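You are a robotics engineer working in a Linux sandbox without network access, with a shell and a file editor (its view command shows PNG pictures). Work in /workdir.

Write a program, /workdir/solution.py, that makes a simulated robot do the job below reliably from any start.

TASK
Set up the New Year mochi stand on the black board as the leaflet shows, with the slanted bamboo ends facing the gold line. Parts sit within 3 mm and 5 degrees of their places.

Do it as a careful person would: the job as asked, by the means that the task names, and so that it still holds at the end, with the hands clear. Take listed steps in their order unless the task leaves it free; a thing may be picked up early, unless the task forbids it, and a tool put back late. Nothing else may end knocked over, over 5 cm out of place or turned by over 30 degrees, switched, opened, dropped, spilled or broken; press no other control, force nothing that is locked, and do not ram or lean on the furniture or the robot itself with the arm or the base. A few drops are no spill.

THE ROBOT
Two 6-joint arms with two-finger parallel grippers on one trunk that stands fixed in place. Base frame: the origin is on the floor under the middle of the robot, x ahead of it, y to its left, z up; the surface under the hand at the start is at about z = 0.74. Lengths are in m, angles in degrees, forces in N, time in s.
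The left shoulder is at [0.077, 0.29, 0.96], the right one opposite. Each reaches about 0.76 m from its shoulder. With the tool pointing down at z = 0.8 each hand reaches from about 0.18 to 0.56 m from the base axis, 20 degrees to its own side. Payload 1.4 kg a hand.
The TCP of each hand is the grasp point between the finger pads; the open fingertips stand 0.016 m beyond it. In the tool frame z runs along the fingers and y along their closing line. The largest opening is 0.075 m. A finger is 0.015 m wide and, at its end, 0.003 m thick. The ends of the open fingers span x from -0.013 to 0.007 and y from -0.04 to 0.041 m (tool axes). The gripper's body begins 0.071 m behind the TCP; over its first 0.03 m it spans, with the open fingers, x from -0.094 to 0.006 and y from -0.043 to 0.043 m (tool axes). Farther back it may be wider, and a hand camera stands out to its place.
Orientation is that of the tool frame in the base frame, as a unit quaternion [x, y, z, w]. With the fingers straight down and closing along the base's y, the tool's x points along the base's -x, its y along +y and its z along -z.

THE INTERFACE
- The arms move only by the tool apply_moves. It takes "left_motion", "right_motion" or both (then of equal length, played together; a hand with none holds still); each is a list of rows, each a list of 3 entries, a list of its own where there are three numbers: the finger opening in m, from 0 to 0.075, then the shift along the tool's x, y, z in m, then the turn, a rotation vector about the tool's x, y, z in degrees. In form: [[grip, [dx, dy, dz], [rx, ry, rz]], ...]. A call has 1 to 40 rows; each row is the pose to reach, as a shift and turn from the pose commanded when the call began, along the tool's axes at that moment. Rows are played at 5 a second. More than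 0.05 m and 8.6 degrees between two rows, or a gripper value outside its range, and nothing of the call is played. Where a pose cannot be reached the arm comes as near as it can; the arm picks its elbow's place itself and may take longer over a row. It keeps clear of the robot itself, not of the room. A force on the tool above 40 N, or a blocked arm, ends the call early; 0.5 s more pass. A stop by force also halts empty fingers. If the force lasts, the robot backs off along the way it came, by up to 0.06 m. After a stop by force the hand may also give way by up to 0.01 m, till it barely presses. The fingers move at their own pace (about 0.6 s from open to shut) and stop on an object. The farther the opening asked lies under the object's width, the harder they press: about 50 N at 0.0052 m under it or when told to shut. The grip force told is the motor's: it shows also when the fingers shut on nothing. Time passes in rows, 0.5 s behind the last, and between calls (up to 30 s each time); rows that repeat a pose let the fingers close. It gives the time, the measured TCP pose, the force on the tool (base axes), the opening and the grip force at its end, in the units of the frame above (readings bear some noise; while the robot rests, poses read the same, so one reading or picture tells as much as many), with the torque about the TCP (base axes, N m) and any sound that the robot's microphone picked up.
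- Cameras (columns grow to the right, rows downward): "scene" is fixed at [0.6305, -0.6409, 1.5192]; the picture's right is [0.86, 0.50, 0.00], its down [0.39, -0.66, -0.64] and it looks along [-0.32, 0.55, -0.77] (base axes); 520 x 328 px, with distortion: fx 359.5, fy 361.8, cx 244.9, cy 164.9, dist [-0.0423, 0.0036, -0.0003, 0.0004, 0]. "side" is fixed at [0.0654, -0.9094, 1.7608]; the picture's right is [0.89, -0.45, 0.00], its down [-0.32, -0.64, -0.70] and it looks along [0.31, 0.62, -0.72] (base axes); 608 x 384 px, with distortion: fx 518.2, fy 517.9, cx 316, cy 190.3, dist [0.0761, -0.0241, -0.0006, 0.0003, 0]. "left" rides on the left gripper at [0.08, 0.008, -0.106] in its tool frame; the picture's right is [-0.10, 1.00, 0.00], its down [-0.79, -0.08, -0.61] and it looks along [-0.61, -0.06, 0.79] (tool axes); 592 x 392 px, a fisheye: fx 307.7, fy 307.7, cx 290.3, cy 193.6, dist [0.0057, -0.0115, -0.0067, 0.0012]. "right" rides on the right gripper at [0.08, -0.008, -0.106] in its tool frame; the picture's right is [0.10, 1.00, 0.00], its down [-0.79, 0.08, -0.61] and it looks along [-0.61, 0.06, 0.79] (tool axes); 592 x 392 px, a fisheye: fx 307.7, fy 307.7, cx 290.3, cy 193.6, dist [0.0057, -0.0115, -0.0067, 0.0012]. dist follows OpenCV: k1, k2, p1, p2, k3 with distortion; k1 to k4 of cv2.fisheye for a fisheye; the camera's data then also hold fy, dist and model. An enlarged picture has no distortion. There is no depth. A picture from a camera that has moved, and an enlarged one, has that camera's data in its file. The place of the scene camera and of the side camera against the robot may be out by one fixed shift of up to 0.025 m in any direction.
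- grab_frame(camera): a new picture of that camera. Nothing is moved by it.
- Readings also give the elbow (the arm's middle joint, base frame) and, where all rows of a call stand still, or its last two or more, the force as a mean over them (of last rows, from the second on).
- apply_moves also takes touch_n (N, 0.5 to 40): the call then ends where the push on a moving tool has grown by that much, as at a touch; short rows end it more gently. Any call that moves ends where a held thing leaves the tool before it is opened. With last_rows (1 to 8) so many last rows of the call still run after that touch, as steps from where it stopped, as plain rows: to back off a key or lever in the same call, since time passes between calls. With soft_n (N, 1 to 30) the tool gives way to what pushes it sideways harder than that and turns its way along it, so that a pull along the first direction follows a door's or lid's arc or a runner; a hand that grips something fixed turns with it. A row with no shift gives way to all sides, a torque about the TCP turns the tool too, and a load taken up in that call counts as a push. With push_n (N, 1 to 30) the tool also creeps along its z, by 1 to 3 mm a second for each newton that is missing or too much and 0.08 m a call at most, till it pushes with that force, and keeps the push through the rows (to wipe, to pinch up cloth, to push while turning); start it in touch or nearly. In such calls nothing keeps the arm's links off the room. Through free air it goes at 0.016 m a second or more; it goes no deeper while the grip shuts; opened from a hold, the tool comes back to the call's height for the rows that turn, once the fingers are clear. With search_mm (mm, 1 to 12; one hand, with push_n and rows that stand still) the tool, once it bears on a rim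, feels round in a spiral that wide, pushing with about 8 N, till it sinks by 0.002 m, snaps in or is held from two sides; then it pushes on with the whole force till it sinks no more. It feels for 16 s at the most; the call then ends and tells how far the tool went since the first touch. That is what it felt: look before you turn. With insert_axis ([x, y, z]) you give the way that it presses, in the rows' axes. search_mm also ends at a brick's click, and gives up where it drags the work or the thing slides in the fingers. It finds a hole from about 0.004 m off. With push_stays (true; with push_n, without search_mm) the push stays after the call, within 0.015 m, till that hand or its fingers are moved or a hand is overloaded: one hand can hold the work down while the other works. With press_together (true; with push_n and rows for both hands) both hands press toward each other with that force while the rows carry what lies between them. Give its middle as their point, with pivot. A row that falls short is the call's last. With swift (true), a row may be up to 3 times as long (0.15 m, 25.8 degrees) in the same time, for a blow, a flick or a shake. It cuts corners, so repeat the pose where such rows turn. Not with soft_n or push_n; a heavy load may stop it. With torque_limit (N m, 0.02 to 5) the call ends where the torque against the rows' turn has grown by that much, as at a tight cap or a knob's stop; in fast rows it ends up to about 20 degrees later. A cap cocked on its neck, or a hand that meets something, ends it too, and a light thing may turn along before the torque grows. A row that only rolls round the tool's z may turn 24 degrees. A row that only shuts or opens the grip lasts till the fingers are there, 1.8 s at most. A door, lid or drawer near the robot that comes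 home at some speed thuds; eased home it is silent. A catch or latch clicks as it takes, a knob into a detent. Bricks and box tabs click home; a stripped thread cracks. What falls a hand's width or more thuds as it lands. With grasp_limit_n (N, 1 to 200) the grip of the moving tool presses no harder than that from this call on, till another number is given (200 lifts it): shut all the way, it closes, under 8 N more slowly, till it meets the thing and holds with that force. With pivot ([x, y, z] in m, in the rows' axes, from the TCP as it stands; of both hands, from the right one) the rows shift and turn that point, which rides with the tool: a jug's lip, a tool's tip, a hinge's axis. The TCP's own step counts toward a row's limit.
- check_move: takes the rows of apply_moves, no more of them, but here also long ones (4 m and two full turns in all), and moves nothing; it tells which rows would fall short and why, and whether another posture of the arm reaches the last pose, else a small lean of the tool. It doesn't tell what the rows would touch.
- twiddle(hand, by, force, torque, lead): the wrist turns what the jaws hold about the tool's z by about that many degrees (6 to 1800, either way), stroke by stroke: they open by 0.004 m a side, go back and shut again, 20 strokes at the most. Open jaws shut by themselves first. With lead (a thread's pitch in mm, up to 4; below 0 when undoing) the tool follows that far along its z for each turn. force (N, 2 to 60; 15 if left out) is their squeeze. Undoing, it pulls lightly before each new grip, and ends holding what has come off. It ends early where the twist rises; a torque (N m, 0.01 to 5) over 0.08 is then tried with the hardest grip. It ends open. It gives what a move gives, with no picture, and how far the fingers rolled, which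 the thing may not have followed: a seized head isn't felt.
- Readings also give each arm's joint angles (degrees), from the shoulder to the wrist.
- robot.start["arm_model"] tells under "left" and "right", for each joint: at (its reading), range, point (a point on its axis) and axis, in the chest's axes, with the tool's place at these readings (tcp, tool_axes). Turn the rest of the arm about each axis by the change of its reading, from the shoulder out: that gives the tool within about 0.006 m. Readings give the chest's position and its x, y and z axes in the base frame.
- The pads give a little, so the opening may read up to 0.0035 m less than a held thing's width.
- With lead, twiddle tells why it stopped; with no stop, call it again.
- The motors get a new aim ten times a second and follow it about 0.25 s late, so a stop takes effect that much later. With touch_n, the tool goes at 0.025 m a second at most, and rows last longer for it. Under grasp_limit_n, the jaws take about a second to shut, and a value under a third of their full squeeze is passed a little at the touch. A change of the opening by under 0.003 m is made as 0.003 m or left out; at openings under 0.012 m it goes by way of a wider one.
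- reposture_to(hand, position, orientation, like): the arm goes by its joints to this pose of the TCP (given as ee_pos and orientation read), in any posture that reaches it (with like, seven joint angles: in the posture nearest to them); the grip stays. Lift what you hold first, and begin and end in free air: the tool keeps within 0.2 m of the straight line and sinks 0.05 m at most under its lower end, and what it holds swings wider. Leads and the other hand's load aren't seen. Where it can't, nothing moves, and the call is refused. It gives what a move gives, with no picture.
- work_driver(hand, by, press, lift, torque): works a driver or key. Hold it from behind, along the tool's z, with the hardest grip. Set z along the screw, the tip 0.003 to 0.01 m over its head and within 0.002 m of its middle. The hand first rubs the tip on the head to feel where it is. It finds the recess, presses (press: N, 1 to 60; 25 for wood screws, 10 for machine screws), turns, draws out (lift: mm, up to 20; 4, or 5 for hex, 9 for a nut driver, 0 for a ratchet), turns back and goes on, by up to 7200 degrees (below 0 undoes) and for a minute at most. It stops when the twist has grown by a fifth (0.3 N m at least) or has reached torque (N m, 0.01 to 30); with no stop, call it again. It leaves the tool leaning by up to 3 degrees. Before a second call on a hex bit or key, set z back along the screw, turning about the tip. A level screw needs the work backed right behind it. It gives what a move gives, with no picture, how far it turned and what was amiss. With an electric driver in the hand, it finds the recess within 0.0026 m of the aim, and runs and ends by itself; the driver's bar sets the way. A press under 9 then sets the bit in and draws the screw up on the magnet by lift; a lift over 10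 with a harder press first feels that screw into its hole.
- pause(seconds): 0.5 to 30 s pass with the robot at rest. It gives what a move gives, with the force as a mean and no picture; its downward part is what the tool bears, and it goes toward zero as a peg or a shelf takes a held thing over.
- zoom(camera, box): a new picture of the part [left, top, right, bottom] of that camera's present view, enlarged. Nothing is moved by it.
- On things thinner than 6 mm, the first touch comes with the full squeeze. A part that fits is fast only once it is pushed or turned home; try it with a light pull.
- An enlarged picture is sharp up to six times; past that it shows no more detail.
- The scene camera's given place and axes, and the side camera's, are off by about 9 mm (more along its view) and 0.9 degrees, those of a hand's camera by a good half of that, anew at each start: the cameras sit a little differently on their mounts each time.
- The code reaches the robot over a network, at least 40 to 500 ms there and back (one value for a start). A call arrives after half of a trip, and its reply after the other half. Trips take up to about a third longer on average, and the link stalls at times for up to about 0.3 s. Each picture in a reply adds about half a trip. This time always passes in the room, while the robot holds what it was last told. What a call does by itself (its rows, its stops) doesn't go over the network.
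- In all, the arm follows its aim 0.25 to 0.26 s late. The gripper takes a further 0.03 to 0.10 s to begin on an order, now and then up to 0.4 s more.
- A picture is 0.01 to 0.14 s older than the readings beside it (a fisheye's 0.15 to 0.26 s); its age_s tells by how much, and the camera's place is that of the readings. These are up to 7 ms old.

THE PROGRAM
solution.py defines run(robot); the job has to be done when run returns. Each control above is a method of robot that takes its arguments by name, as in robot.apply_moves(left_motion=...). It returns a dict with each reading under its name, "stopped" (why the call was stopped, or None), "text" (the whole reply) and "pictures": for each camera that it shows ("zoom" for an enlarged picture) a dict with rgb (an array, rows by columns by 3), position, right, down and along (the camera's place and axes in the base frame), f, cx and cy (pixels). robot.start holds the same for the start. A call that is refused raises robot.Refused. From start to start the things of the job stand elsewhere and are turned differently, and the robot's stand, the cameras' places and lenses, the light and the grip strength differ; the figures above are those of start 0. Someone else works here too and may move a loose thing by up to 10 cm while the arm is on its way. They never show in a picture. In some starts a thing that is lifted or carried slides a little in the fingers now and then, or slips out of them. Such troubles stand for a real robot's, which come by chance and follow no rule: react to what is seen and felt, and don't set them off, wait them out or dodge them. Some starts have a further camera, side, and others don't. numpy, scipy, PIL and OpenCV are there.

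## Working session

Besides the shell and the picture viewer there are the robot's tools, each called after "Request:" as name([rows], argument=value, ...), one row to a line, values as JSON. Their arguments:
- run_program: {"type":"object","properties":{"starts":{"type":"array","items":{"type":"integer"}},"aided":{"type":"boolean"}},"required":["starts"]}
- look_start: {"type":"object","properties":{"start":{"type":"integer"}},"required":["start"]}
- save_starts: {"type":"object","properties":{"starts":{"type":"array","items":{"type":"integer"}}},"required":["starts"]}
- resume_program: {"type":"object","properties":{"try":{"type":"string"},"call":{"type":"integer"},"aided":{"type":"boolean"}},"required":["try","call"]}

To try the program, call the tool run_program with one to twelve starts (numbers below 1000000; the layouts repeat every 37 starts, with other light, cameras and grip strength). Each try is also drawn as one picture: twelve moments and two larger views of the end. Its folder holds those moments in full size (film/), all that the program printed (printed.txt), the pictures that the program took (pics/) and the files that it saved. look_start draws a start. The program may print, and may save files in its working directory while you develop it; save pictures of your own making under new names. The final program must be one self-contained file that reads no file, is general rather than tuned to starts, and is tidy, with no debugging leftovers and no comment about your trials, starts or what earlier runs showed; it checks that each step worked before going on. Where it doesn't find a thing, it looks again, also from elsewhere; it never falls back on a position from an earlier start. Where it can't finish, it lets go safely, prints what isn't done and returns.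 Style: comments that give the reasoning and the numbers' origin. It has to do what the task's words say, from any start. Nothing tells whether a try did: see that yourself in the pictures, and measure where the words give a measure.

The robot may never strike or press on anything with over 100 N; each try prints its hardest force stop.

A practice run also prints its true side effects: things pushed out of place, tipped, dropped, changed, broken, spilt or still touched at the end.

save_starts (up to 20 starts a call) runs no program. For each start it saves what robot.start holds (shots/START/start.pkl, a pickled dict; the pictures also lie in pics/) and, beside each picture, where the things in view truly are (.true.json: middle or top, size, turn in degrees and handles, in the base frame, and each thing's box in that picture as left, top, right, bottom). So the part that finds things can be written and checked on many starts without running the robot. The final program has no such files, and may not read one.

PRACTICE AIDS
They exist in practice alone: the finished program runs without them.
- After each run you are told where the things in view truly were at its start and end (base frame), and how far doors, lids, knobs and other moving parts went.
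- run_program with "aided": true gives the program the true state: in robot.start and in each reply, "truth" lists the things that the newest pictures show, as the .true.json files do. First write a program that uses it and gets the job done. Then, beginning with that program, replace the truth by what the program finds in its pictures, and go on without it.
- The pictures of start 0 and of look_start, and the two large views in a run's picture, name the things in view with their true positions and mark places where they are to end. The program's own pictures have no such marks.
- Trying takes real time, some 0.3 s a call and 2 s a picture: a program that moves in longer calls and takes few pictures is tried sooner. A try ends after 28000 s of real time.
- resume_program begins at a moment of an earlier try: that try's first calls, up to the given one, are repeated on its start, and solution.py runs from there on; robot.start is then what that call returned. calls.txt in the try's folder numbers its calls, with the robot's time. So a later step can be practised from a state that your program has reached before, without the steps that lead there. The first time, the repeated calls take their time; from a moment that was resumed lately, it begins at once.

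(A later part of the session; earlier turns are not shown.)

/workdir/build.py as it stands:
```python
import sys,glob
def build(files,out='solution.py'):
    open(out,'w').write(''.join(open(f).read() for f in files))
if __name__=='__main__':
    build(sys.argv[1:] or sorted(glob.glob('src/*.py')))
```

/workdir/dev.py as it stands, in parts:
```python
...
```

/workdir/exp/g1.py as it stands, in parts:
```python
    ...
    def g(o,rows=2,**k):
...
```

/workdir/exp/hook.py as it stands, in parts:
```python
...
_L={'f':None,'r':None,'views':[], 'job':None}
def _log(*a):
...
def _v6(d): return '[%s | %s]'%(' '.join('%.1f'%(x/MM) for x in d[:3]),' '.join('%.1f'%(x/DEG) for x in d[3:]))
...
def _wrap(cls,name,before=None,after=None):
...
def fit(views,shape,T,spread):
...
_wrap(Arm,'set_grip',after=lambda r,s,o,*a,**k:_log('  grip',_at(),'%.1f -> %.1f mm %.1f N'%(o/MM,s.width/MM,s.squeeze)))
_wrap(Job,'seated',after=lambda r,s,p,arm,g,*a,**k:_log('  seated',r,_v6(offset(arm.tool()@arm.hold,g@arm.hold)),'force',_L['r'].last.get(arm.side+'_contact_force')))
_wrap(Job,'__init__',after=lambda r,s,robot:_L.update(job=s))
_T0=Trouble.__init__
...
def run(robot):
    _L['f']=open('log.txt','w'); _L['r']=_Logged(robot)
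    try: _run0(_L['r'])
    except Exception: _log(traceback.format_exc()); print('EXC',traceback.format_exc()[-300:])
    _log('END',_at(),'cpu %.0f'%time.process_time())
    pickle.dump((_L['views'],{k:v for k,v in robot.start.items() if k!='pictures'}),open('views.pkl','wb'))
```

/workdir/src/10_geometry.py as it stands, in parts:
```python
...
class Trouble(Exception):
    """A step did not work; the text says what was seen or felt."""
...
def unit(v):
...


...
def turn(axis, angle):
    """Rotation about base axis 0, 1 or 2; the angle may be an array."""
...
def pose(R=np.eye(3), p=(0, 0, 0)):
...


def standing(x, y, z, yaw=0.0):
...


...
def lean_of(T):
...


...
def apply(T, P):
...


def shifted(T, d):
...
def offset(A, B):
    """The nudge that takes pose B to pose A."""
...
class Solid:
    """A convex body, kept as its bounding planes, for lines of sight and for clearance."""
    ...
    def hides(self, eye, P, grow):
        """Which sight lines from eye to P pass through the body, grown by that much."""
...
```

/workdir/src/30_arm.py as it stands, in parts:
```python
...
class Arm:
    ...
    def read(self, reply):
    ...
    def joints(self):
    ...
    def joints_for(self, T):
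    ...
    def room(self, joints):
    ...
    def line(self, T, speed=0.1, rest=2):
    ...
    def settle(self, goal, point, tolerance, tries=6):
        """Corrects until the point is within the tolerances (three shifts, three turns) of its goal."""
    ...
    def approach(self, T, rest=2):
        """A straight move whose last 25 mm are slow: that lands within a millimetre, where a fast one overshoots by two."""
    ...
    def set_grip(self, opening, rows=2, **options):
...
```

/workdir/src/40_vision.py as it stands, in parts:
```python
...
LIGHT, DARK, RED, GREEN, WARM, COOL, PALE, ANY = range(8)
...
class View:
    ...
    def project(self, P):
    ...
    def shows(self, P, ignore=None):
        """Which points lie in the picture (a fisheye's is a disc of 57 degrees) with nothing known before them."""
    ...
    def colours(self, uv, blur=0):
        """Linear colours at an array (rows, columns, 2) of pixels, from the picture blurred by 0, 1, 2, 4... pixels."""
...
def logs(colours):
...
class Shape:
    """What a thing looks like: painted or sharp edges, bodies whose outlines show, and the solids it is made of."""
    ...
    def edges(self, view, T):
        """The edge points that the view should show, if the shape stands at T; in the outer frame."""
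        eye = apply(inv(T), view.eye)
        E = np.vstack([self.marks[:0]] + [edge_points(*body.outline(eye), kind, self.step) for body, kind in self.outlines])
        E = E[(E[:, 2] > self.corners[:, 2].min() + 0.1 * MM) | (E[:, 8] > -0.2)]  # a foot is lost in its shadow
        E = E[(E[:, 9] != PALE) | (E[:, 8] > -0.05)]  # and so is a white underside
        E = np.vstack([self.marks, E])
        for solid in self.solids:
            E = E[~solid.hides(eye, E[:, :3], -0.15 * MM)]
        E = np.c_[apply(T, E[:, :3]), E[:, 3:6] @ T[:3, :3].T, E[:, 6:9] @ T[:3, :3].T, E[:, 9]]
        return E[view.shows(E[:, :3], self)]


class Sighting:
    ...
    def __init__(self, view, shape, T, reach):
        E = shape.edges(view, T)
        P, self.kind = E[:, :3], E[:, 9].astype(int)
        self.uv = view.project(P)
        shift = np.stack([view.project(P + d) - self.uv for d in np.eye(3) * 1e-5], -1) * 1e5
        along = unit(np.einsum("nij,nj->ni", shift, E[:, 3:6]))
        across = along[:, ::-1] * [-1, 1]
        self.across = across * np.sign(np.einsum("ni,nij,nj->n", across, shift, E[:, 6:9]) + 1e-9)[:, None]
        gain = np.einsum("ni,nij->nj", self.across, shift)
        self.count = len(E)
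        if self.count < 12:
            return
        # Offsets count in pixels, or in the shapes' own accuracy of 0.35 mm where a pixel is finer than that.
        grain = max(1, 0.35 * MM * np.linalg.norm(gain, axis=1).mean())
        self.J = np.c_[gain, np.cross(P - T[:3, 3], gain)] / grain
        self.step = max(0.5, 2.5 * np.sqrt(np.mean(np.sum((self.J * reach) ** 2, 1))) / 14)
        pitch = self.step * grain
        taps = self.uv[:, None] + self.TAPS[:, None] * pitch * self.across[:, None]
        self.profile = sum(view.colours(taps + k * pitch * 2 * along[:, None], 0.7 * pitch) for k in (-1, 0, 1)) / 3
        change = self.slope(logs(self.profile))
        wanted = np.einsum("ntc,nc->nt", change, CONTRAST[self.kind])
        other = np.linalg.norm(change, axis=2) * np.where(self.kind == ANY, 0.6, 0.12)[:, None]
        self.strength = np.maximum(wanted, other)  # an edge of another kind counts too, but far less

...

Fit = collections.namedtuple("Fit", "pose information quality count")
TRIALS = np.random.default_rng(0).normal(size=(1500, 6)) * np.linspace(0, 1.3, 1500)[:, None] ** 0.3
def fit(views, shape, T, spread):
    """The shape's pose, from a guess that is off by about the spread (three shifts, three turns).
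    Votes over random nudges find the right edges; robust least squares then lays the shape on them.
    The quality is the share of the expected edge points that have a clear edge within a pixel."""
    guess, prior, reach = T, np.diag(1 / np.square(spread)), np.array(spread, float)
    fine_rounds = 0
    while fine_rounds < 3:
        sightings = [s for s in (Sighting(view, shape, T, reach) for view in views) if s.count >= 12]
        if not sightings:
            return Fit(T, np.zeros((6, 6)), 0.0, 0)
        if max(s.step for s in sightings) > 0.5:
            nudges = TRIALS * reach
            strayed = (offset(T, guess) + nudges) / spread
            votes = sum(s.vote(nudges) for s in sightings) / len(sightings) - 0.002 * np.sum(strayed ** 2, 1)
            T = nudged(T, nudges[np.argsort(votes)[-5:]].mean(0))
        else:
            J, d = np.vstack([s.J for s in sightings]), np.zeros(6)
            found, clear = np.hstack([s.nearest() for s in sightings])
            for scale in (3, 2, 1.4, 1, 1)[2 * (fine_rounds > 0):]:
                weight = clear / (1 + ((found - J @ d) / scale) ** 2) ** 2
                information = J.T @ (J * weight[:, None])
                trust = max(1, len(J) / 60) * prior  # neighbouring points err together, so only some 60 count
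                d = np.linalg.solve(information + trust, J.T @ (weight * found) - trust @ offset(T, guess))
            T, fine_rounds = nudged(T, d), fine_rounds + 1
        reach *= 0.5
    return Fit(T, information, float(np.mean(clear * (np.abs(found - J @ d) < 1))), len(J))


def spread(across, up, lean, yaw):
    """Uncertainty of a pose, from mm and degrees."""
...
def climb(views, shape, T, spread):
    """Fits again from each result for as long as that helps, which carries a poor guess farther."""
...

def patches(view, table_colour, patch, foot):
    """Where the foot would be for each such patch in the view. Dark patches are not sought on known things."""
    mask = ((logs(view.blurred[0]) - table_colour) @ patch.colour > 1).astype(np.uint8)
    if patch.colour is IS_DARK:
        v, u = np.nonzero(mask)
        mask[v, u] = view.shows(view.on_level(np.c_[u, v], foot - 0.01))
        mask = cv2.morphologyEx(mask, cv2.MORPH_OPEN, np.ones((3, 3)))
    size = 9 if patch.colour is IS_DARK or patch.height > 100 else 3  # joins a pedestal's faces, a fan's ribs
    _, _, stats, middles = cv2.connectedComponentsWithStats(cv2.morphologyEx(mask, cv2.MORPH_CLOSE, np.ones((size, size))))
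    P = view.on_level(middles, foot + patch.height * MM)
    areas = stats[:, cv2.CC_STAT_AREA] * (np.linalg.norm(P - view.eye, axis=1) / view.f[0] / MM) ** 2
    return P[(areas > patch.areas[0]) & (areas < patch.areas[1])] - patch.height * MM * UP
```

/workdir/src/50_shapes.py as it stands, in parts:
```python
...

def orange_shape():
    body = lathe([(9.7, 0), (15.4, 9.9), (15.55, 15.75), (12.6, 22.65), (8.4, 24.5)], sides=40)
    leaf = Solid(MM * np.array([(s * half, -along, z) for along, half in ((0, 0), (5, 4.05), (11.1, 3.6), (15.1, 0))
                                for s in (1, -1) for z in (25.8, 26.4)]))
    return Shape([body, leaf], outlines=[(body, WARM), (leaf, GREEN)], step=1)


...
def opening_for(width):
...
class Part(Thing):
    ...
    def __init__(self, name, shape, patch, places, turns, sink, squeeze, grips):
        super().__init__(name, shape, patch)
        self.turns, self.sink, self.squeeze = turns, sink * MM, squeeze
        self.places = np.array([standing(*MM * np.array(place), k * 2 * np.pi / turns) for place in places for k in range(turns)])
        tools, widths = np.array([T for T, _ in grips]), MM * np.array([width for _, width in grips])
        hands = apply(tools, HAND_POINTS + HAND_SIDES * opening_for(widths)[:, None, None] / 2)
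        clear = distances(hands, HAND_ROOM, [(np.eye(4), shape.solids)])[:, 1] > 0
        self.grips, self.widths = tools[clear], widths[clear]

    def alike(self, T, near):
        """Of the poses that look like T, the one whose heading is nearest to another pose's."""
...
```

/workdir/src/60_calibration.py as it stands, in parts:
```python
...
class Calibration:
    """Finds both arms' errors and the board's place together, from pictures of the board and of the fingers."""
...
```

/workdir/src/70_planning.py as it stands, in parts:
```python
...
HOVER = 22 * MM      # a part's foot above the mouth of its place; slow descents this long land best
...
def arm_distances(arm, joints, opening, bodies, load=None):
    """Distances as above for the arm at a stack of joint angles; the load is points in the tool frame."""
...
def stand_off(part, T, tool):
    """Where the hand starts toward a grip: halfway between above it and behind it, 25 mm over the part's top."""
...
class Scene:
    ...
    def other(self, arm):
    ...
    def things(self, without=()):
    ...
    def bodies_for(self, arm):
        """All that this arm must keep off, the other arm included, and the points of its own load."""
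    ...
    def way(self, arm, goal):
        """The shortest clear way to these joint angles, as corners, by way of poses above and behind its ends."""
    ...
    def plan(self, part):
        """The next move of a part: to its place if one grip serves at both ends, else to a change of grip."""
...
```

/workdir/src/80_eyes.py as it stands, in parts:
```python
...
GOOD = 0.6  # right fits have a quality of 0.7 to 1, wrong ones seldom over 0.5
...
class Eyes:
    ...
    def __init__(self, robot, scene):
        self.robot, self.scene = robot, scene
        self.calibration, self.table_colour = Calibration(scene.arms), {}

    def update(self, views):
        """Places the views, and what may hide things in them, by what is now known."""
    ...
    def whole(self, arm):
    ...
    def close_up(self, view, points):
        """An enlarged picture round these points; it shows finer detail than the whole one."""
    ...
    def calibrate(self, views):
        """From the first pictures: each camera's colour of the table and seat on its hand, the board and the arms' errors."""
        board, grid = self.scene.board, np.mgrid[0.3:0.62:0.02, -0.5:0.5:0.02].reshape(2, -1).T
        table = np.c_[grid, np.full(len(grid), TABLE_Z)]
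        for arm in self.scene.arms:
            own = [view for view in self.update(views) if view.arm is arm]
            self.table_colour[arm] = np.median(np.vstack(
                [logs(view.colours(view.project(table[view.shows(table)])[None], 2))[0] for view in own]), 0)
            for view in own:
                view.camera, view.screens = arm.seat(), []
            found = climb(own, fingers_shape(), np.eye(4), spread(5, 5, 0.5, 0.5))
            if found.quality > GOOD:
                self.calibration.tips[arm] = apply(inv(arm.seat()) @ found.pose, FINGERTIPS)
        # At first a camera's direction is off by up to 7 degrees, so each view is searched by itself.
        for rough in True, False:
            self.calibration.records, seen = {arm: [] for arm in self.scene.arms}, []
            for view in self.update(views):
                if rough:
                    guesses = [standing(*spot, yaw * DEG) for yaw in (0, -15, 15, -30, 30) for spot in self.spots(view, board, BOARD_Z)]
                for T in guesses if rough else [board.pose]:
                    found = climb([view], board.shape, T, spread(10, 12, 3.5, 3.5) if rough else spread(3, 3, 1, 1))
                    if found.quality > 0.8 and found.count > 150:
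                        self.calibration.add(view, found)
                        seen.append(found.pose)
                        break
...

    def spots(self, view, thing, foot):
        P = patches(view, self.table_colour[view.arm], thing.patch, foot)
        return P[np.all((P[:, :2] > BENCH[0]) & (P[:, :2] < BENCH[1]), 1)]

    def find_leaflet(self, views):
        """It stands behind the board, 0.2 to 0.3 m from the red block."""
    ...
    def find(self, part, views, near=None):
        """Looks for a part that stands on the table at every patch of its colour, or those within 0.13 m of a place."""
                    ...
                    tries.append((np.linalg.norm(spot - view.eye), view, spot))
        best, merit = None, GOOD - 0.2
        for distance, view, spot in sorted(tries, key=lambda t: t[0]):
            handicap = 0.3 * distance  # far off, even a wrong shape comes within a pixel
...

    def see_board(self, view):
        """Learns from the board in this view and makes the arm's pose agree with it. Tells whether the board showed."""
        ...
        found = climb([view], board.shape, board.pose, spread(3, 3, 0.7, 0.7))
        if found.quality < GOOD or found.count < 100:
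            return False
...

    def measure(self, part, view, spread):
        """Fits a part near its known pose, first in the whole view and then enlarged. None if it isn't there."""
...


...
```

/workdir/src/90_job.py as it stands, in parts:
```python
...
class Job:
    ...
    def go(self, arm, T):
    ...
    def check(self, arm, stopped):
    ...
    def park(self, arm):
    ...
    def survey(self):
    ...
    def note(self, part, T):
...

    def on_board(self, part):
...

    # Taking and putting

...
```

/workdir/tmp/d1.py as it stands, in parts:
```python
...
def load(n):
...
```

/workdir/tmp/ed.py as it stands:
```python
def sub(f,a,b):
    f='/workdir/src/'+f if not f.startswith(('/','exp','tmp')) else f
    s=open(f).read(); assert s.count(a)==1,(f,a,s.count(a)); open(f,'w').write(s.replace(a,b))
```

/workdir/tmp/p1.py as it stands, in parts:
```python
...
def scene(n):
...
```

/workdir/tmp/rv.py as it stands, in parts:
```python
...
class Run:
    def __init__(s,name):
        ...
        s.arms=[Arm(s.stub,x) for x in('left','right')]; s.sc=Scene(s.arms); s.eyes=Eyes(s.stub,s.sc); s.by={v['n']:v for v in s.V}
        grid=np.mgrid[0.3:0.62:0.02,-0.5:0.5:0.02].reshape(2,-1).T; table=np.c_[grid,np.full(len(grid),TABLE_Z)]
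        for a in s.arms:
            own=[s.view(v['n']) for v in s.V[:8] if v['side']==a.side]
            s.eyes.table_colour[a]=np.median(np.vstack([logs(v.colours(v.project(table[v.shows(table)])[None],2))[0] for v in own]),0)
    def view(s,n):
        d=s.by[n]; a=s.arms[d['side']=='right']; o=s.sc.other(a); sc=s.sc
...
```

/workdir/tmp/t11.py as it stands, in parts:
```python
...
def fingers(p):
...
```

View /workdir/tmp/s.png

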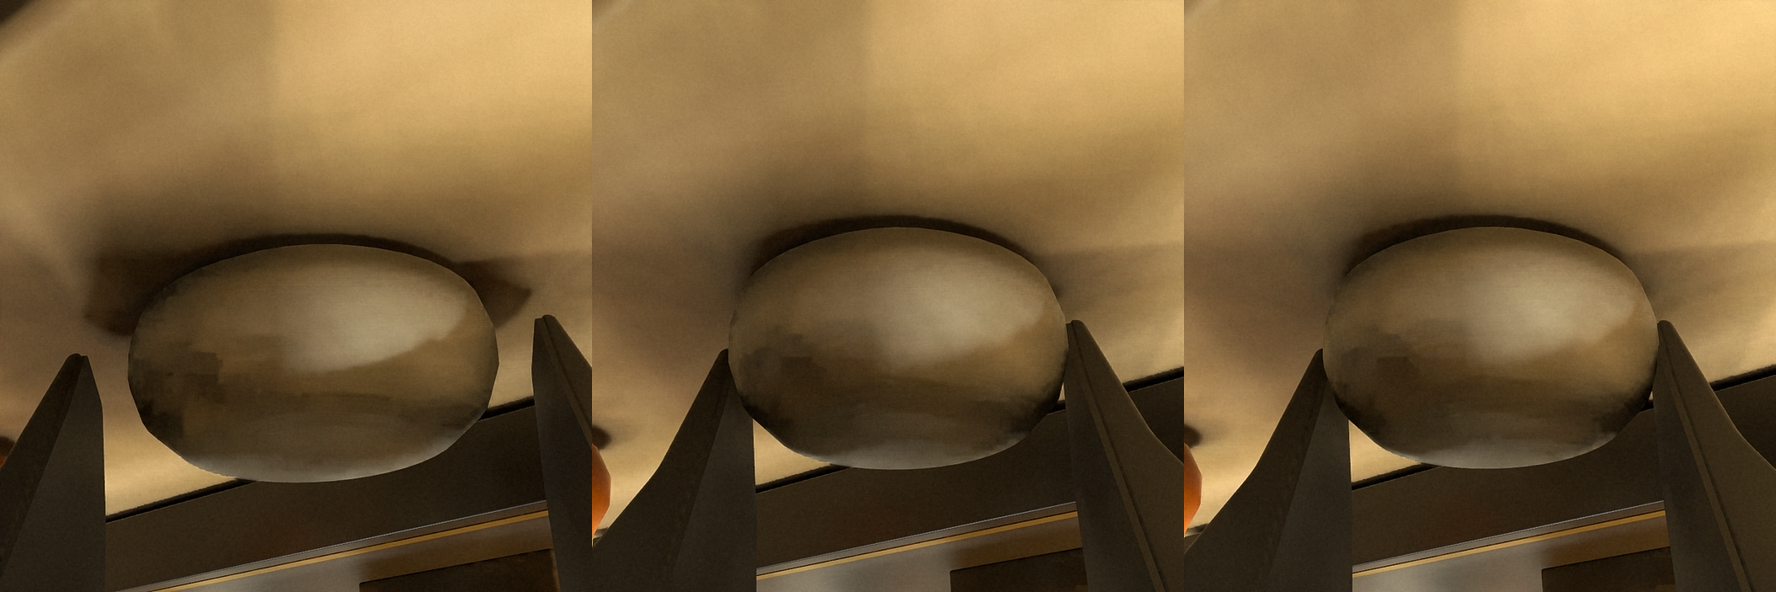

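```bash
cd /workdir; python3 - <<'E'
import sys; sys.path.insert(0,'tmp')
from ed import sub
f='40_vision.py'
sub(f,'''        """The edge points that the view should show, if the shape stands at T; in the outer frame."""''','''        """The edge points that the view should show if the shape stands at T, and what share that is of all."""''')
sub(f,'''        E = E[(E[:, 9] != PALE) | (E[:, 8] > -0.05)]  # and so is a white underside
''','''        if np.linalg.norm(eye) / view.f[0] > 0.3 * MM:
            E = E[(E[:, 9] != PALE) | (E[:, 8] > -0.05)]  # and so is a white underside, unless much enlarged
''')
sub(f,'''        return E[view.shows(E[:, :3], self)]''','''        shown = view.shows(E[:, :3], self)
        return E[shown], shown.sum() / max(len(E), 1)''')
sub(f,'''        E = shape.edges(view, T)''','''        E, self.share = shape.edges(view, T)''')
sub(f,'''np.where(self.kind == ANY, 0.6, 0.12)[:, None]''','''np.where(self.kind >= PALE, 0.6, 0.12)[:, None]''')
sub(f,'''"pose information quality count")''','''"pose information quality count share")''')
sub(f,'''0.0, 0)''','''0.0, 0, 0.0)''')
sub(f,'''    return Fit(T, information, float(np.mean(clear * (np.abs(found - J @ d) < 1))), len(J))''','''    return Fit(T, information, np.mean(clear * (np.abs(found - J @ d) < 1)), len(J), max(s.share for s in sightings))''')
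sub(f,'''def patches(view, table_colour, patch, foot):
    """Where the foot would be for each such patch in the view. Dark patches are not sought on known things."""
    mask = ((logs(view.blurred[0]) - table_colour) @ patch.colour > 1).astype(np.uint8)
''','''def patches(view, patch, foot):
    """Where the foot would be for each such patch in the view. Dark patches are not sought on known things."""
    table = np.mgrid[0.3:0.62:0.02, -0.5:0.5:0.02, TABLE_Z:1].reshape(3, -1).T
    table = table[view.shows(table)]
    if not len(table):
        return table
    colour = logs(view.blurred[0]) - np.median(logs(view.colours(view.project(table)[None], 2))[0], 0)
    mask = (colour @ patch.colour > 1).astype(np.uint8)
''')
f='50_shapes.py'
sub(f,'''def orange_shape():''','''def squashed(shape, direction, ratio):
    """A mochi in the grip: it narrows along the closing line and keeps its other sizes."""
    body = Solid(shape.corners @ (np.eye(3) - (1 - ratio) * np.outer(direction, direction)))
    return Shape([body], outlines=[(body, PALE)], step=1.5)


def orange_shape():''')
sub(f,'''        self.turns, self.sink, self.squeeze = turns, sink * MM, squeeze
''','''        self.turns, self.sink, self.squeeze, self.free_shape = turns, sink * MM, squeeze, shape
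''')
f='80_eyes.py'
sub(f,'''        self.calibration, self.table_colour = Calibration(scene.arms), {}''','''        self.calibration = Calibration(scene.arms)''')
sub(f,'''each camera's colour of the table and seat on its hand, the board and the arms' errors."""
        board, grid = self.scene.board, np.mgrid[0.3:0.62:0.02, -0.5:0.5:0.02].reshape(2, -1).T
        table = np.c_[grid, np.full(len(grid), TABLE_Z)]
        for arm in self.scene.arms:
            own = [view for view in self.update(views) if view.arm is arm]
            self.table_colour[arm] = np.median(np.vstack(
                [logs(view.colours(view.project(table[view.shows(table)])[None], 2))[0] for view in own]), 0)
''','''each camera's seat on its hand, the board's place and the arms' errors."""
        board = self.scene.board
        for arm in self.scene.arms:
            own = [view for view in views if view.arm is arm]
''')
sub(f,'''patches(view, self.table_colour[view.arm], thing.patch, foot)''','''patches(view, thing.patch, foot)''')
sub(f,'''        best, merit = None, GOOD - 0.2
''','''        best, merit = None, GOOD - 0.25
''')
sub(f,'''        if found.quality < GOOD or found.count < 100:''','''        if found.quality < GOOD or found.count < 60:''')
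s=open('src/80_eyes.py').read()
i=s.index('    def measure(')
s=s[:i]+'''    def measure(self, part, view, spread, any_heading=False):
        """Fits a part near its known pose, in an enlarged picture. None if it isn't there."""
        close = self.close_up(view, apply(part.pose, part.box))
        yaws = range(0, 360 // part.turns, 30) if any_heading else [0]
        fits = [climb([close], part.shape, part.pose @ standing(0, 0, 0, yaw * DEG), spread) for yaw in yaws]
        found = fit([close], part.shape, max(fits, key=sureness).pose, spread / 2)
        return part.alike(found.pose, part.pose) if found.quality > GOOD - 0.1 else None


def sureness(found):
    """A fit's quality, less an allowance for chance where only a part of the thing shows."""
    return found.quality - 0.4 * (1 - found.share)
'''
open('src/80_eyes.py','w').write(s)

f='70_planning.py'
sub(f,'''    # Plans
''','''    def viewpoints(self, arm, points, distance, without=()):
        """Poses of the tool, with their costs, from which the camera sees these points from that far, clear of its fingers."""
        headings, tilts = np.mgrid[-100:101:12.5, -30:51:10].reshape(2, -1) * DEG
        R, seat = turn(2, headings) @ turn(1, -tilts) @ FINGERS_DOWN, arm.seat()
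        tools = pose(R, points.mean(0) - R @ apply(seat, distance * unit(np.array([0, -0.25, 1]))))
        joints, (bodies, load) = arm.joints_for(tools), self.bodies_for(arm)
        able = arm.room(joints) > 6 * DEG
        able[able] = arm_distances(arm, joints[able], OPEN, bodies, load).min(-1) > 0.015
        found = []
        for T, q in zip(tools[able], joints[able]):
            eye, hidden = (T @ seat)[:3, 3], np.zeros(len(points), bool)
            for B, solids in bodies:
                if not any(solids is thing.shape.solids for thing in without):
                    for solid in solids:
                        hidden |= solid.hides(apply(inv(B), eye), apply(inv(B), points), 0)
            found.append((3 * hidden.mean() + np.exp(-arm.room(q) / (15 * DEG)), T))
        return found

    # Plans
''')

f='90_job.py'
s=open('src/90_job.py').read()
i=s.index('    # Taking and putting')
s=s[:i]+'''    def find_again(self, part):
        """For a part that isn't where it was: looks there from above, then over the whole table."""
        last, part.pose = part.pose[:3, 3], None
        if part is self.scene.fan:
            self.scene.holder.pose = None
        arm = self.arms[int(last[1] < 0)]
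        self.park(self.scene.other(arm))
        arm.grip = OPEN
        places = [(cost + lean_of(-T), T) for cost, T in self.scene.viewpoints(arm, last[None] + 0.03 * UP, 0.36) if T[2, 3] > 0.94]
        if places:
            self.go(arm, min(places, key=lambda place: place[0])[1])
            found = self.eyes.find(part, [self.eyes.whole(arm)], last)
            if found and sureness(found) > GOOD:
                return self.note(part, found.pose)
        self.survey()

    # Taking and putting

    def reach_for(self, part):
        """Brings a hand before the part, with a fresh look at it; returns the move planned for it."""
        for _ in range(5):
            move = self.scene.plan(part)
            arm, planned = move.arm, part.pose
            self.park(self.scene.other(arm))
            arm.grip = opening_for(move.width)
            self.go(arm, stand_off(part, part.pose, part.pose @ move.grip))
            view = self.eyes.whole(arm)
            if self.on_board(part):
                self.eyes.see_board(view)
            seen = self.eyes.measure(part, view, spread(3, 2, 0.7, 10), part.turns == 1 and part is not self.scene.fan)
            if seen is None:
                self.find_again(part)
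                continue
            self.note(part, seen)
            change = offset(seen, planned)
            if np.linalg.norm(change[:3]) < 8 * MM and abs(change[5]) < 8 * DEG:
                return move
        raise Trouble(f"the {part.name} is seen somewhere else each time")

    def take(self, part, move):
        arm = move.arm
        self.check(arm, arm.approach(part.pose @ move.grip))
        seen = self.eyes.measure(part, self.eyes.whole(arm), spread(1.5, 1.5, 0.7, 2))
        if seen is not None:
            part.pose = seen
        arm.settle(part.pose @ move.grip, FINGERTIPS, np.array([2 * MM, 2 * MM, 3 * MM, 4 * DEG, 4 * DEG, 4 * DEG]), 2)
        # Shutting all the way would overshoot a small limit; a mochi gives 6 mm under about 2.5 N.
        arm.set_grip(move.width - 5.5 * MM if part.squeeze < 7 else 0, 3, grasp_limit_n=part.squeeze)
        if abs(arm.width + 3 * MM - move.width) > 6 * MM:
            raise Trouble(f"the fingers closed to {arm.width / MM:.0f} mm on the {part.name}")
        if "mochi" in part.name:
            part.shape = squashed(part.shape, move.grip[:3, 1], (arm.width + 2 * MM) / np.ptp(part.box[:, 0]))
        # The fingers centre the part between them.
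        hold = inv(arm.tool()) @ part.pose
        arm.load, arm.hold = part, shifted(hold, (0, -(hold @ move.grip)[1, 3], 0))
        self.check(arm, arm.line(shifted(arm.tool(), (0.045 if part is self.scene.fan else 0.03) * UP), 0.04))

    def see_load(self, arm, spread):
        view = self.eyes.whole(arm)
        self.eyes.see_board(view)
        seen = self.eyes.measure(arm.load, view, spread)
        if seen is None:
            raise Trouble(f"the {arm.load.name} isn't in the hand")
        arm.hold = inv(arm.tool()) @ seen

    def put(self, part, move):
        arm, board = move.arm, self.scene.board
        place = inv(board.pose) @ move.goal
        sink = part.sink if abs(move.goal[2, 3] - TABLE_Z) > 1e-4 else 0

        def tool(height):
            return shifted(board.pose @ place @ inv(arm.hold), height * UP)

        def miss(height):
            return offset(arm.tool() @ arm.hold, tool(height) @ arm.hold)

        self.go(arm, tool(sink + HOVER))
        for attempt in range(4):
            for _ in range(3):
                self.see_load(arm, spread(2, 2, 1 if part.turns > 4 else 2, 3))
                if np.linalg.norm(miss(sink + HOVER)[:2]) < 5 * MM and np.linalg.norm(miss(sink + HOVER)[3:]) < 4 * DEG:
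                    break
                self.check(arm, arm.line(tool(sink + HOVER), 0.03))
            self.check(arm, arm.approach(tool(sink + 5 * MM)))
            arm.settle(tool(sink + 4 * MM), arm.hold[:3, 3], np.array([0.8 * MM, 0.8 * MM, 3 * MM, 2 * DEG, 2 * DEG, 2 * DEG]), 3)
            self.check(arm, arm.line(tool(-4 * MM if sink else -2 * MM), 0.01))
            self.see_load(arm, spread(1, 1, 1, 1))
            if self.seated(part, miss(0), sink):
                break
            if attempt < 3:
                self.check(arm, arm.line(tool(sink + HOVER), 0.03))
        arm.load, part.pose, part.shape = None, board.pose @ place, part.free_shape
        arm.set_grip(opening_for(move.width))
        self.check(arm, arm.line(stand_off(part, part.pose, arm.tool()), 0.05))
        view = self.eyes.whole(arm)
        self.eyes.see_board(view)
        seen = self.eyes.measure(part, view, spread(2, 1.5, 1.5, 3))
        if seen is not None:
            part.pose = seen

    def seated(self, part, miss, sink):
        if sink:
            return miss[2] < sink - 3 * MM
        return np.linalg.norm(miss[:2]) < 1.6 * MM and miss[2] < 2.5 * MM and abs(miss[5]) < 3 * DEG

    def work(self):
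        self.survey()
        for part in self.scene.parts:
            for _ in range(2):
                if not self.on_board(part):
                    move = self.reach_for(part)
                    self.take(part, move)
                    self.put(part, move)
        for arm in self.arms:
            self.park(arm)


def run(robot):
    Job(robot).work()
'''
open('src/90_job.py','w').write(s)
f='exp/hook.py'
sub(f,'''_wrap(Job,'seated',after=lambda r,s,p,arm,g,*a,**k:_log('  seated',r,_v6(offset(arm.tool()@arm.hold,g@arm.hold)),'force',_L['r'].last.get(arm.side+'_contact_force')))
''','''_wrap(Job,'seated',after=lambda r,s,p,m,*a,**k:_log('  SEATED',r,_v6(m)))
_L['moves']=[]
def _f0(s,path,*a,**k): _L['m']=dict(n=_L['r'].n,side=s.side,q0=s.q.copy(),at0=s.joints(),aim0=s.aim.copy(),way0=s.way.copy(),path=np.array(path),errors=s.errors.copy(),by=traceback.extract_stack(limit=3)[0].name,load=s.load and s.load.name)
def _f1(r,s,path,*a,**k): _L['moves'].append(dict(_L['m'],q1=s.q.copy(),at1=s.joints(),aim1=s.aim.copy(),way1=s.way.copy(),stopped=r))
_wrap(Arm,'follow',_f0,_f1)
''')
sub(f,'''open('views.pkl','wb'))''','''open('views.pkl','wb')); pickle.dump(_L['moves'],open('moves.pkl','wb'))''')
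sub(f,'''print('EXC',traceback.format_exc()[-300:])''','''print('EXC',traceback.format_exc()[-90:])''')
sub('tmp/rv.py','''        grid=np.mgrid[0.3:0.62:0.02,-0.5:0.5:0.02].reshape(2,-1).T; table=np.c_[grid,np.full(len(grid),TABLE_Z)]
        for a in s.arms:
            own=[s.view(v['n']) for v in s.V[:8] if v['side']==a.side]
            s.eyes.table_colour[a]=np.median(np.vstack([logs(v.colours(v.project(table[v.shows(table)])[None],2))[0] for v in own]),0)
''','')
E
python3 - <<'E'
import sys; sys.path.insert(0,'tmp')
from rv import *
R=Run('010_start9')
for n,name in((73,'large mochi'),(88,'large mochi'),(91,'small mochi')):
    v=R.view(n); p=R.part(name); f=climb([v],p.shape,p.pose,spread(3,2,.7,10)); print(f.quality,f.count,offset(f.pose,p.pose)/MM)
R=Run('010_start0'); v=R.view(60); t0=time.time(); vp=R.sc.viewpoints(R.arms[1],R.part('large mochi').pose[None,:3,3]+.03*UP,.36); print(len(vp),time.time()-t0,[T[2,3].round(2) for c,T in vp])
E
python3 tmp/d5.py 3 5; python3 build.py src/*.py exp/hook.py
```

```text
0.9470286411651667 138 [-0.334  1.864  4.011 -2.722 -1.822 54.161]
0.9050727561541966 140 [-3.86  -1.761  2.247 -0.976  3.923 15.213]
0.9528301886792453 106 [-1.524 -2.266  1.483  2.588  1.035 51.159]Traceback (most recent call last):
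  File "<stdin>", line 6, in <module>
  File "/workdir/tmp/rv.py", line 9, in view
    d=s.by[n]; a=s.arms[d['side']=='right']; o=s.sc.other(a); sc=s.sc
      ~~~~^^^
KeyError: 60
Traceback (most recent call last):
  File "/workdir/tmp/d5.py", line 15, in <module>
    f=eyes.find_leaflet(V); sc.leaflet.pose=f.pose; out.append('leaf %.2f'%f.quality+(' %.0f %.0f %.0f'%tuple(offset(f.pose,G@tr.leaflet.pose)[[0,1,5]]/[MM,MM,DEG]) if tr.leaflet.pose is not None else ''))
                                            ^^^^^^
AttributeError: 'NoneType' object has no attribute 'pose'
```

```bash
cd /workdir; python3 - <<'E'
import sys; sys.path.insert(0,'tmp')
from ed import sub
sub('tmp/d5.py',"""f=eyes.find_leaflet(V); sc.leaflet.pose=f.pose; out.append('leaf %.2f'%f.quality+(' %.0f %.0f %.0f'%tuple(offset(f.pose,""","""eyes.find_leaflet(V); f=sc.leaflet; out.append('leaf'+(' %.0f %.0f %.0f'%tuple(offset(f.pose,""")
from rv import *
R=Run('010_start9'); v=R.view(72); t0=time.time(); vp=R.sc.viewpoints(R.arms[1],R.part('large mochi').pose[None,:3,3]+.03*UP,.36); print(len(vp),time.time()-t0,[float(T[2,3].round(2)) for c,T in vp])
E
(python3 tmp/d5.py 3 5 > tmp/a.txt 2>&1 & python3 tmp/d5.py 1 13 > tmp/b.txt 2>&1; wait); cat tmp/a.txt tmp/b.txt; python3 build.py src/*.py exp/hook.py
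```

```text
25 0.04238414764404297 [1.0, 1.0, 1.01, 0.98, 0.98, 0.96, 0.93, 0.98, 0.96, 0.93, 0.98, 0.96, 0.93, 0.9, 0.86, 0.98, 0.96, 0.93, 0.9, 0.86, 0.98, 0.96, 0.93, 0.9, 0.86]
3 True [4, 4] 3s leaf | fan 0.88 2 -0° | dis 0.82 1 0° | pos 0.65 1 -5° | pos 0.64 2 0° | ora 0.90 0 -0° | lar 1.00 1 2° | sma 0.95 4 3° | ped 0.86 1 0° 42s
5 True [4, 4] 1s leaf | fan 0.93 3 2° | dis 0.78 2 0° | pos 0.77 1 0° | pos 0.79 0 3° | ora 0.98 0 3° | lar 1.00 3 5° | sma 1.00 2 4° | ped 0.96 1 -0° 47s
1 True [4, 4] 1s leaf | fan 0.86 4 1° | dis 0.83 1 0° | pos 0.80 0 0° | pos 0.58 5 7° | ora 0.98 0 -0° | lar 1.00 2 1° | sma 1.00 2 6° | ped 0.97 0 -0° 49s
13 True [4, 4] 2s leaf 5 1 0 | fan 0.92 3 2° | dis 0.89 1 -0° | pos 0.82 1 -1° | pos 0.78 1 -4° | ora 0.94 0 -1° | lar 1.00 2 -2° | sma 0.92 1 -1° | ped 0.93 2 -0° 38s
```

Request:
run_program(starts=[0,9,19,16], aided=true)

```text
start 0: the program ran to its end; ended at 157 s after 82 calls; force stops 0; side effects: ny large is still touched; picture: runs/012_start0/film.png
truly, at the start (base frame, m): wooden pedestal middle [0.487, 0.238, 0.764], turned 9.0 degrees; offering dish middle [0.378, 0.134, 0.753], turned -95.0 degrees; large round mochi middle [0.344, -0.281, 0.751], turned -64.0 degrees; small round mochi middle [0.45, -0.319, 0.749], turned 103.0 degrees; little orange middle [0.328, -0.056, 0.752], turned 90.0 degrees; paper fan middle [0.547, -0.341, 0.827], turned -122.0 degrees; bamboo posy middle [0.321, 0.301, 0.791], turned -132.0 degrees; bamboo posy middle [0.347, -0.435, 0.791], turned -126.0 degrees; lacquer board middle [0.458, -0.095, 0.756], turned -90.0 degrees
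truly, at the end (base frame, m): wooden pedestal middle [0.452, -0.095, 0.786], turned 0.0 degrees; offering dish middle [0.453, -0.095, 0.815], turned 180.0 degrees; large round mochi middle [0.344, -0.281, 0.751], turned -64.0 degrees; small round mochi middle [0.45, -0.319, 0.749], turned 103.0 degrees; little orange middle [0.328, -0.056, 0.752], turned 90.0 degrees; paper fan middle [0.547, -0.341, 0.827], turned -122.0 degrees; bamboo posy middle [0.321, 0.301, 0.791], turned -132.0 degrees; bamboo posy middle [0.347, -0.435, 0.791], turned -126.0 degrees; stone holder middle [0.548, -0.342, 0.757], turned -122.0 degrees; lacquer board middle [0.458, -0.095, 0.756], turned -90.0 degrees; thumb nut middle [0.352, 0.535, 0.749], turned 90.0 degrees; thumb nut middle [0.352, 0.615, 0.749], turned 90.0 degrees; wooden pusher middle [0.442, 0.515, 0.768], turned 90.0 degrees; wooden pusher middle [0.442, 0.6, 0.768], turned 90.0 degrees; wooden pusher middle [0.522, 0.565, 0.768], turned 90.0 degrees; mochi stand leaflet middle [0.727, -0.188, 0.873], turned -87.0 degrees
EXC  1 (right hand): the held thing left the tool; the commanded pose is now the measured one

start 9: the program ran to its end; ended at 356 s after 213 calls; force stops 0; side effects: none; picture: runs/012_start9/film.png
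truly, at the start (base frame, m): wooden pedestal middle [0.343, 0.33, 0.764], turned 171.0 degrees; offering dish middle [0.512, 0.289, 0.753], turned 136.0 degrees; large round mochi middle [0.324, 0.047, 0.751], turned 98.0 degrees; small round mochi middle [0.41, -0.329, 0.749], turned 54.0 degrees; little orange middle [0.447, -0.408, 0.752], turned -58.0 degrees; paper fan middle [0.529, -0.24, 0.827], turned -101.0 degrees; bamboo posy middle [0.319, 0.129, 0.791], turned -75.0 degrees; bamboo posy middle [0.306, -0.426, 0.791], turned 50.0 degrees; teacup lid middle [0.32, -0.69, 0.755], turned 90.0 degrees; lacquer board middle [0.458, -0.045, 0.756], turned -90.0 degrees; blue teacup middle [0.29, -0.8, 0.773], turned 90.0 degrees; stone holder middle [0.531, -0.24, 0.757], turned -101.0 degrees; wooden saucer middle [0.42, -0.78, 0.748], turned 90.0 degrees
truly, at the end (base frame, m): wooden pedestal middle [0.452, -0.045, 0.786], turned 90.0 degrees; offering dish middle [0.451, -0.045, 0.815], turned 90.0 degrees; large round mochi middle [0.452, -0.044, 0.825], turned 42.0 degrees; small round mochi middle [0.451, -0.045, 0.846], turned 142.0 degrees; little orange middle [0.452, -0.046, 0.868], turned -88.0 degrees; paper fan middle [0.518, -0.045, 0.825], turned -90.0 degrees; bamboo posy middle [0.452, 0.052, 0.806], turned -90.0 degrees; bamboo posy middle [0.451, -0.142, 0.806], turned -90.0 degrees; thumb nut middle [0.352, 0.585, 0.749], turned 90.0 degrees; thumb nut middle [0.352, 0.665, 0.749], turned 90.0 degrees; wooden pusher middle [0.442, 0.565, 0.768], turned 90.0 degrees; teacup lid middle [0.32, -0.69, 0.755], turned 90.0 degrees; wooden pusher middle [0.442, 0.65, 0.768], turned 90.0 degrees; wooden pusher middle [0.522, 0.615,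 0.768], turned 90.0 degrees; wooden saucer middle [0.42, -0.78, 0.748], turned 90.0 degrees

start 19: the program ran to its end; ended at 599 s after 291 calls; force stops 0; side effects: none; picture: runs/012_start19/film.png
truly, at the start (base frame, m): wooden pedestal middle [0.327, 0.243, 0.764], turned 4.0 degrees; offering dish middle [0.606, 0.38, 0.753], turned 158.0 degrees; large round mochi middle [0.322, 0.14, 0.751], turned -56.0 degrees; small round mochi middle [0.338, -0.137, 0.749], turned -169.0 degrees; little orange middle [0.32, 0.043, 0.752], turned 102.0 degrees; paper fan middle [0.51, -0.204, 0.827], turned -89.0 degrees; bamboo posy middle [0.362, 0.338, 0.791], turned -89.0 degrees; bamboo posy middle [0.406, -0.073, 0.791], turned 74.0 degrees; lacquer board middle [0.458, 0.105, 0.756], turned -90.0 degrees; stone holder middle [0.512, -0.204, 0.757], turned -89.0 degrees; mochi stand leaflet middle [0.686, 0.025, 0.873], turned -91.0 degrees
truly, at the end (base frame, m): wooden pedestal middle [0.452, 0.105, 0.786], turned 0.0 degrees; offering dish middle [0.452, 0.105, 0.815], turned 180.0 degrees; large round mochi middle [0.453, 0.104, 0.825], turned -25.0 degrees; small round mochi middle [0.449, 0.106, 0.846], turned -174.0 degrees; little orange middle [0.451, 0.104, 0.868], turned -90.0 degrees; paper fan middle [0.521, 0.105, 0.825], turned -89.0 degrees; bamboo posy middle [0.453, 0.007, 0.806], turned -90.0 degrees; bamboo posy middle [0.452, 0.202, 0.806], turned -90.0 degrees; teacup lid middle [0.32, -0.54, 0.755], turned 90.0 degrees; blue teacup middle [0.29, -0.65, 0.773], turned 90.0 degrees; wooden saucer middle [0.42, -0.63, 0.748], turned 90.0 degrees; thumb nut middle [0.352, 0.735, 0.749], turned 90.0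 degrees; wooden pusher middle [0.442, 0.715, 0.768], turned 90.0 degrees; thumb nut middle [0.352, 0.815, 0.749], turned 90.0 degrees; wooden pusher middle [0.442, 0.8, 0.768], turned 90.0 degrees

start 16: the program ran to its end; ended at 146 s after 78 calls; force stops 0; side effects: none; picture: runs/012_start16/film.png
truly, at the start (base frame, m): wooden pedestal middle [0.544, 0.346, 0.764], turned 9.0 degrees; offering dish middle [0.512, 0.191, 0.753], turned 0.0 degrees; large round mochi middle [0.659, -0.239, 0.751], turned -22.0 degrees; small round mochi middle [0.417, -0.443, 0.749], turned -168.0 degrees; little orange middle [0.334, -0.06, 0.752], turned 74.0 degrees; paper fan middle [0.448, -0.237, 0.827], turned -99.0 degrees; bamboo posy middle [0.385, 0.179, 0.791], turned 142.0 degrees; bamboo posy middle [0.531, -0.297, 0.791], turned -178.0 degrees; lacquer board middle [0.458, -0.045, 0.756], turned -90.0 degrees; teacup lid middle [0.32, -0.69, 0.755], turned 90.0 degrees; stone holder middle [0.45, -0.237, 0.757], turned -99.0 degrees; blue teacup middle [0.29, -0.8, 0.773], turned 90.0 degrees; mochi stand leaflet middle [0.704, 0.033, 0.873], turned -88.0 degrees
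truly, at the end (base frame, m): wooden pedestal middle [0.452, -0.045, 0.786], turned 0.0 degrees; offering dish middle [0.452, -0.046, 0.815], turned 0.0 degrees; large round mochi middle [0.657, -0.238, 0.751], turned -22.0 degrees; small round mochi middle [0.417, -0.443, 0.749], turned -168.0 degrees; little orange middle [0.334, -0.06, 0.752], turned 74.0 degrees; paper fan middle [0.448, -0.237, 0.827], turned -99.0 degrees; bamboo posy middle [0.385, 0.179, 0.791], turned 142.0 degrees; bamboo posy middle [0.531, -0.297, 0.791], turned -178.0 degrees; lacquer board middle [0.458, -0.045, 0.756], turned -90.0 degrees; stone holder middle [0.45, -0.237, 0.757], turned -99.0 degrees; mochi stand leaflet middle [0.704, 0.033, 0.873], turned -88.0 degrees; wooden pusher middle [0.442, 0.565, 0.768], turned 90.0 degrees; wooden pusher middle [0.442, 0.65, 0.768], turned 90.0 degrees; wooden pusher middle [0.522, 0.615, 0.768], turned 90.0 degrees
EXC {arm.load.name} isn't in the hand")
<run_path>.Trouble: the large mochi isn't in the hand
```

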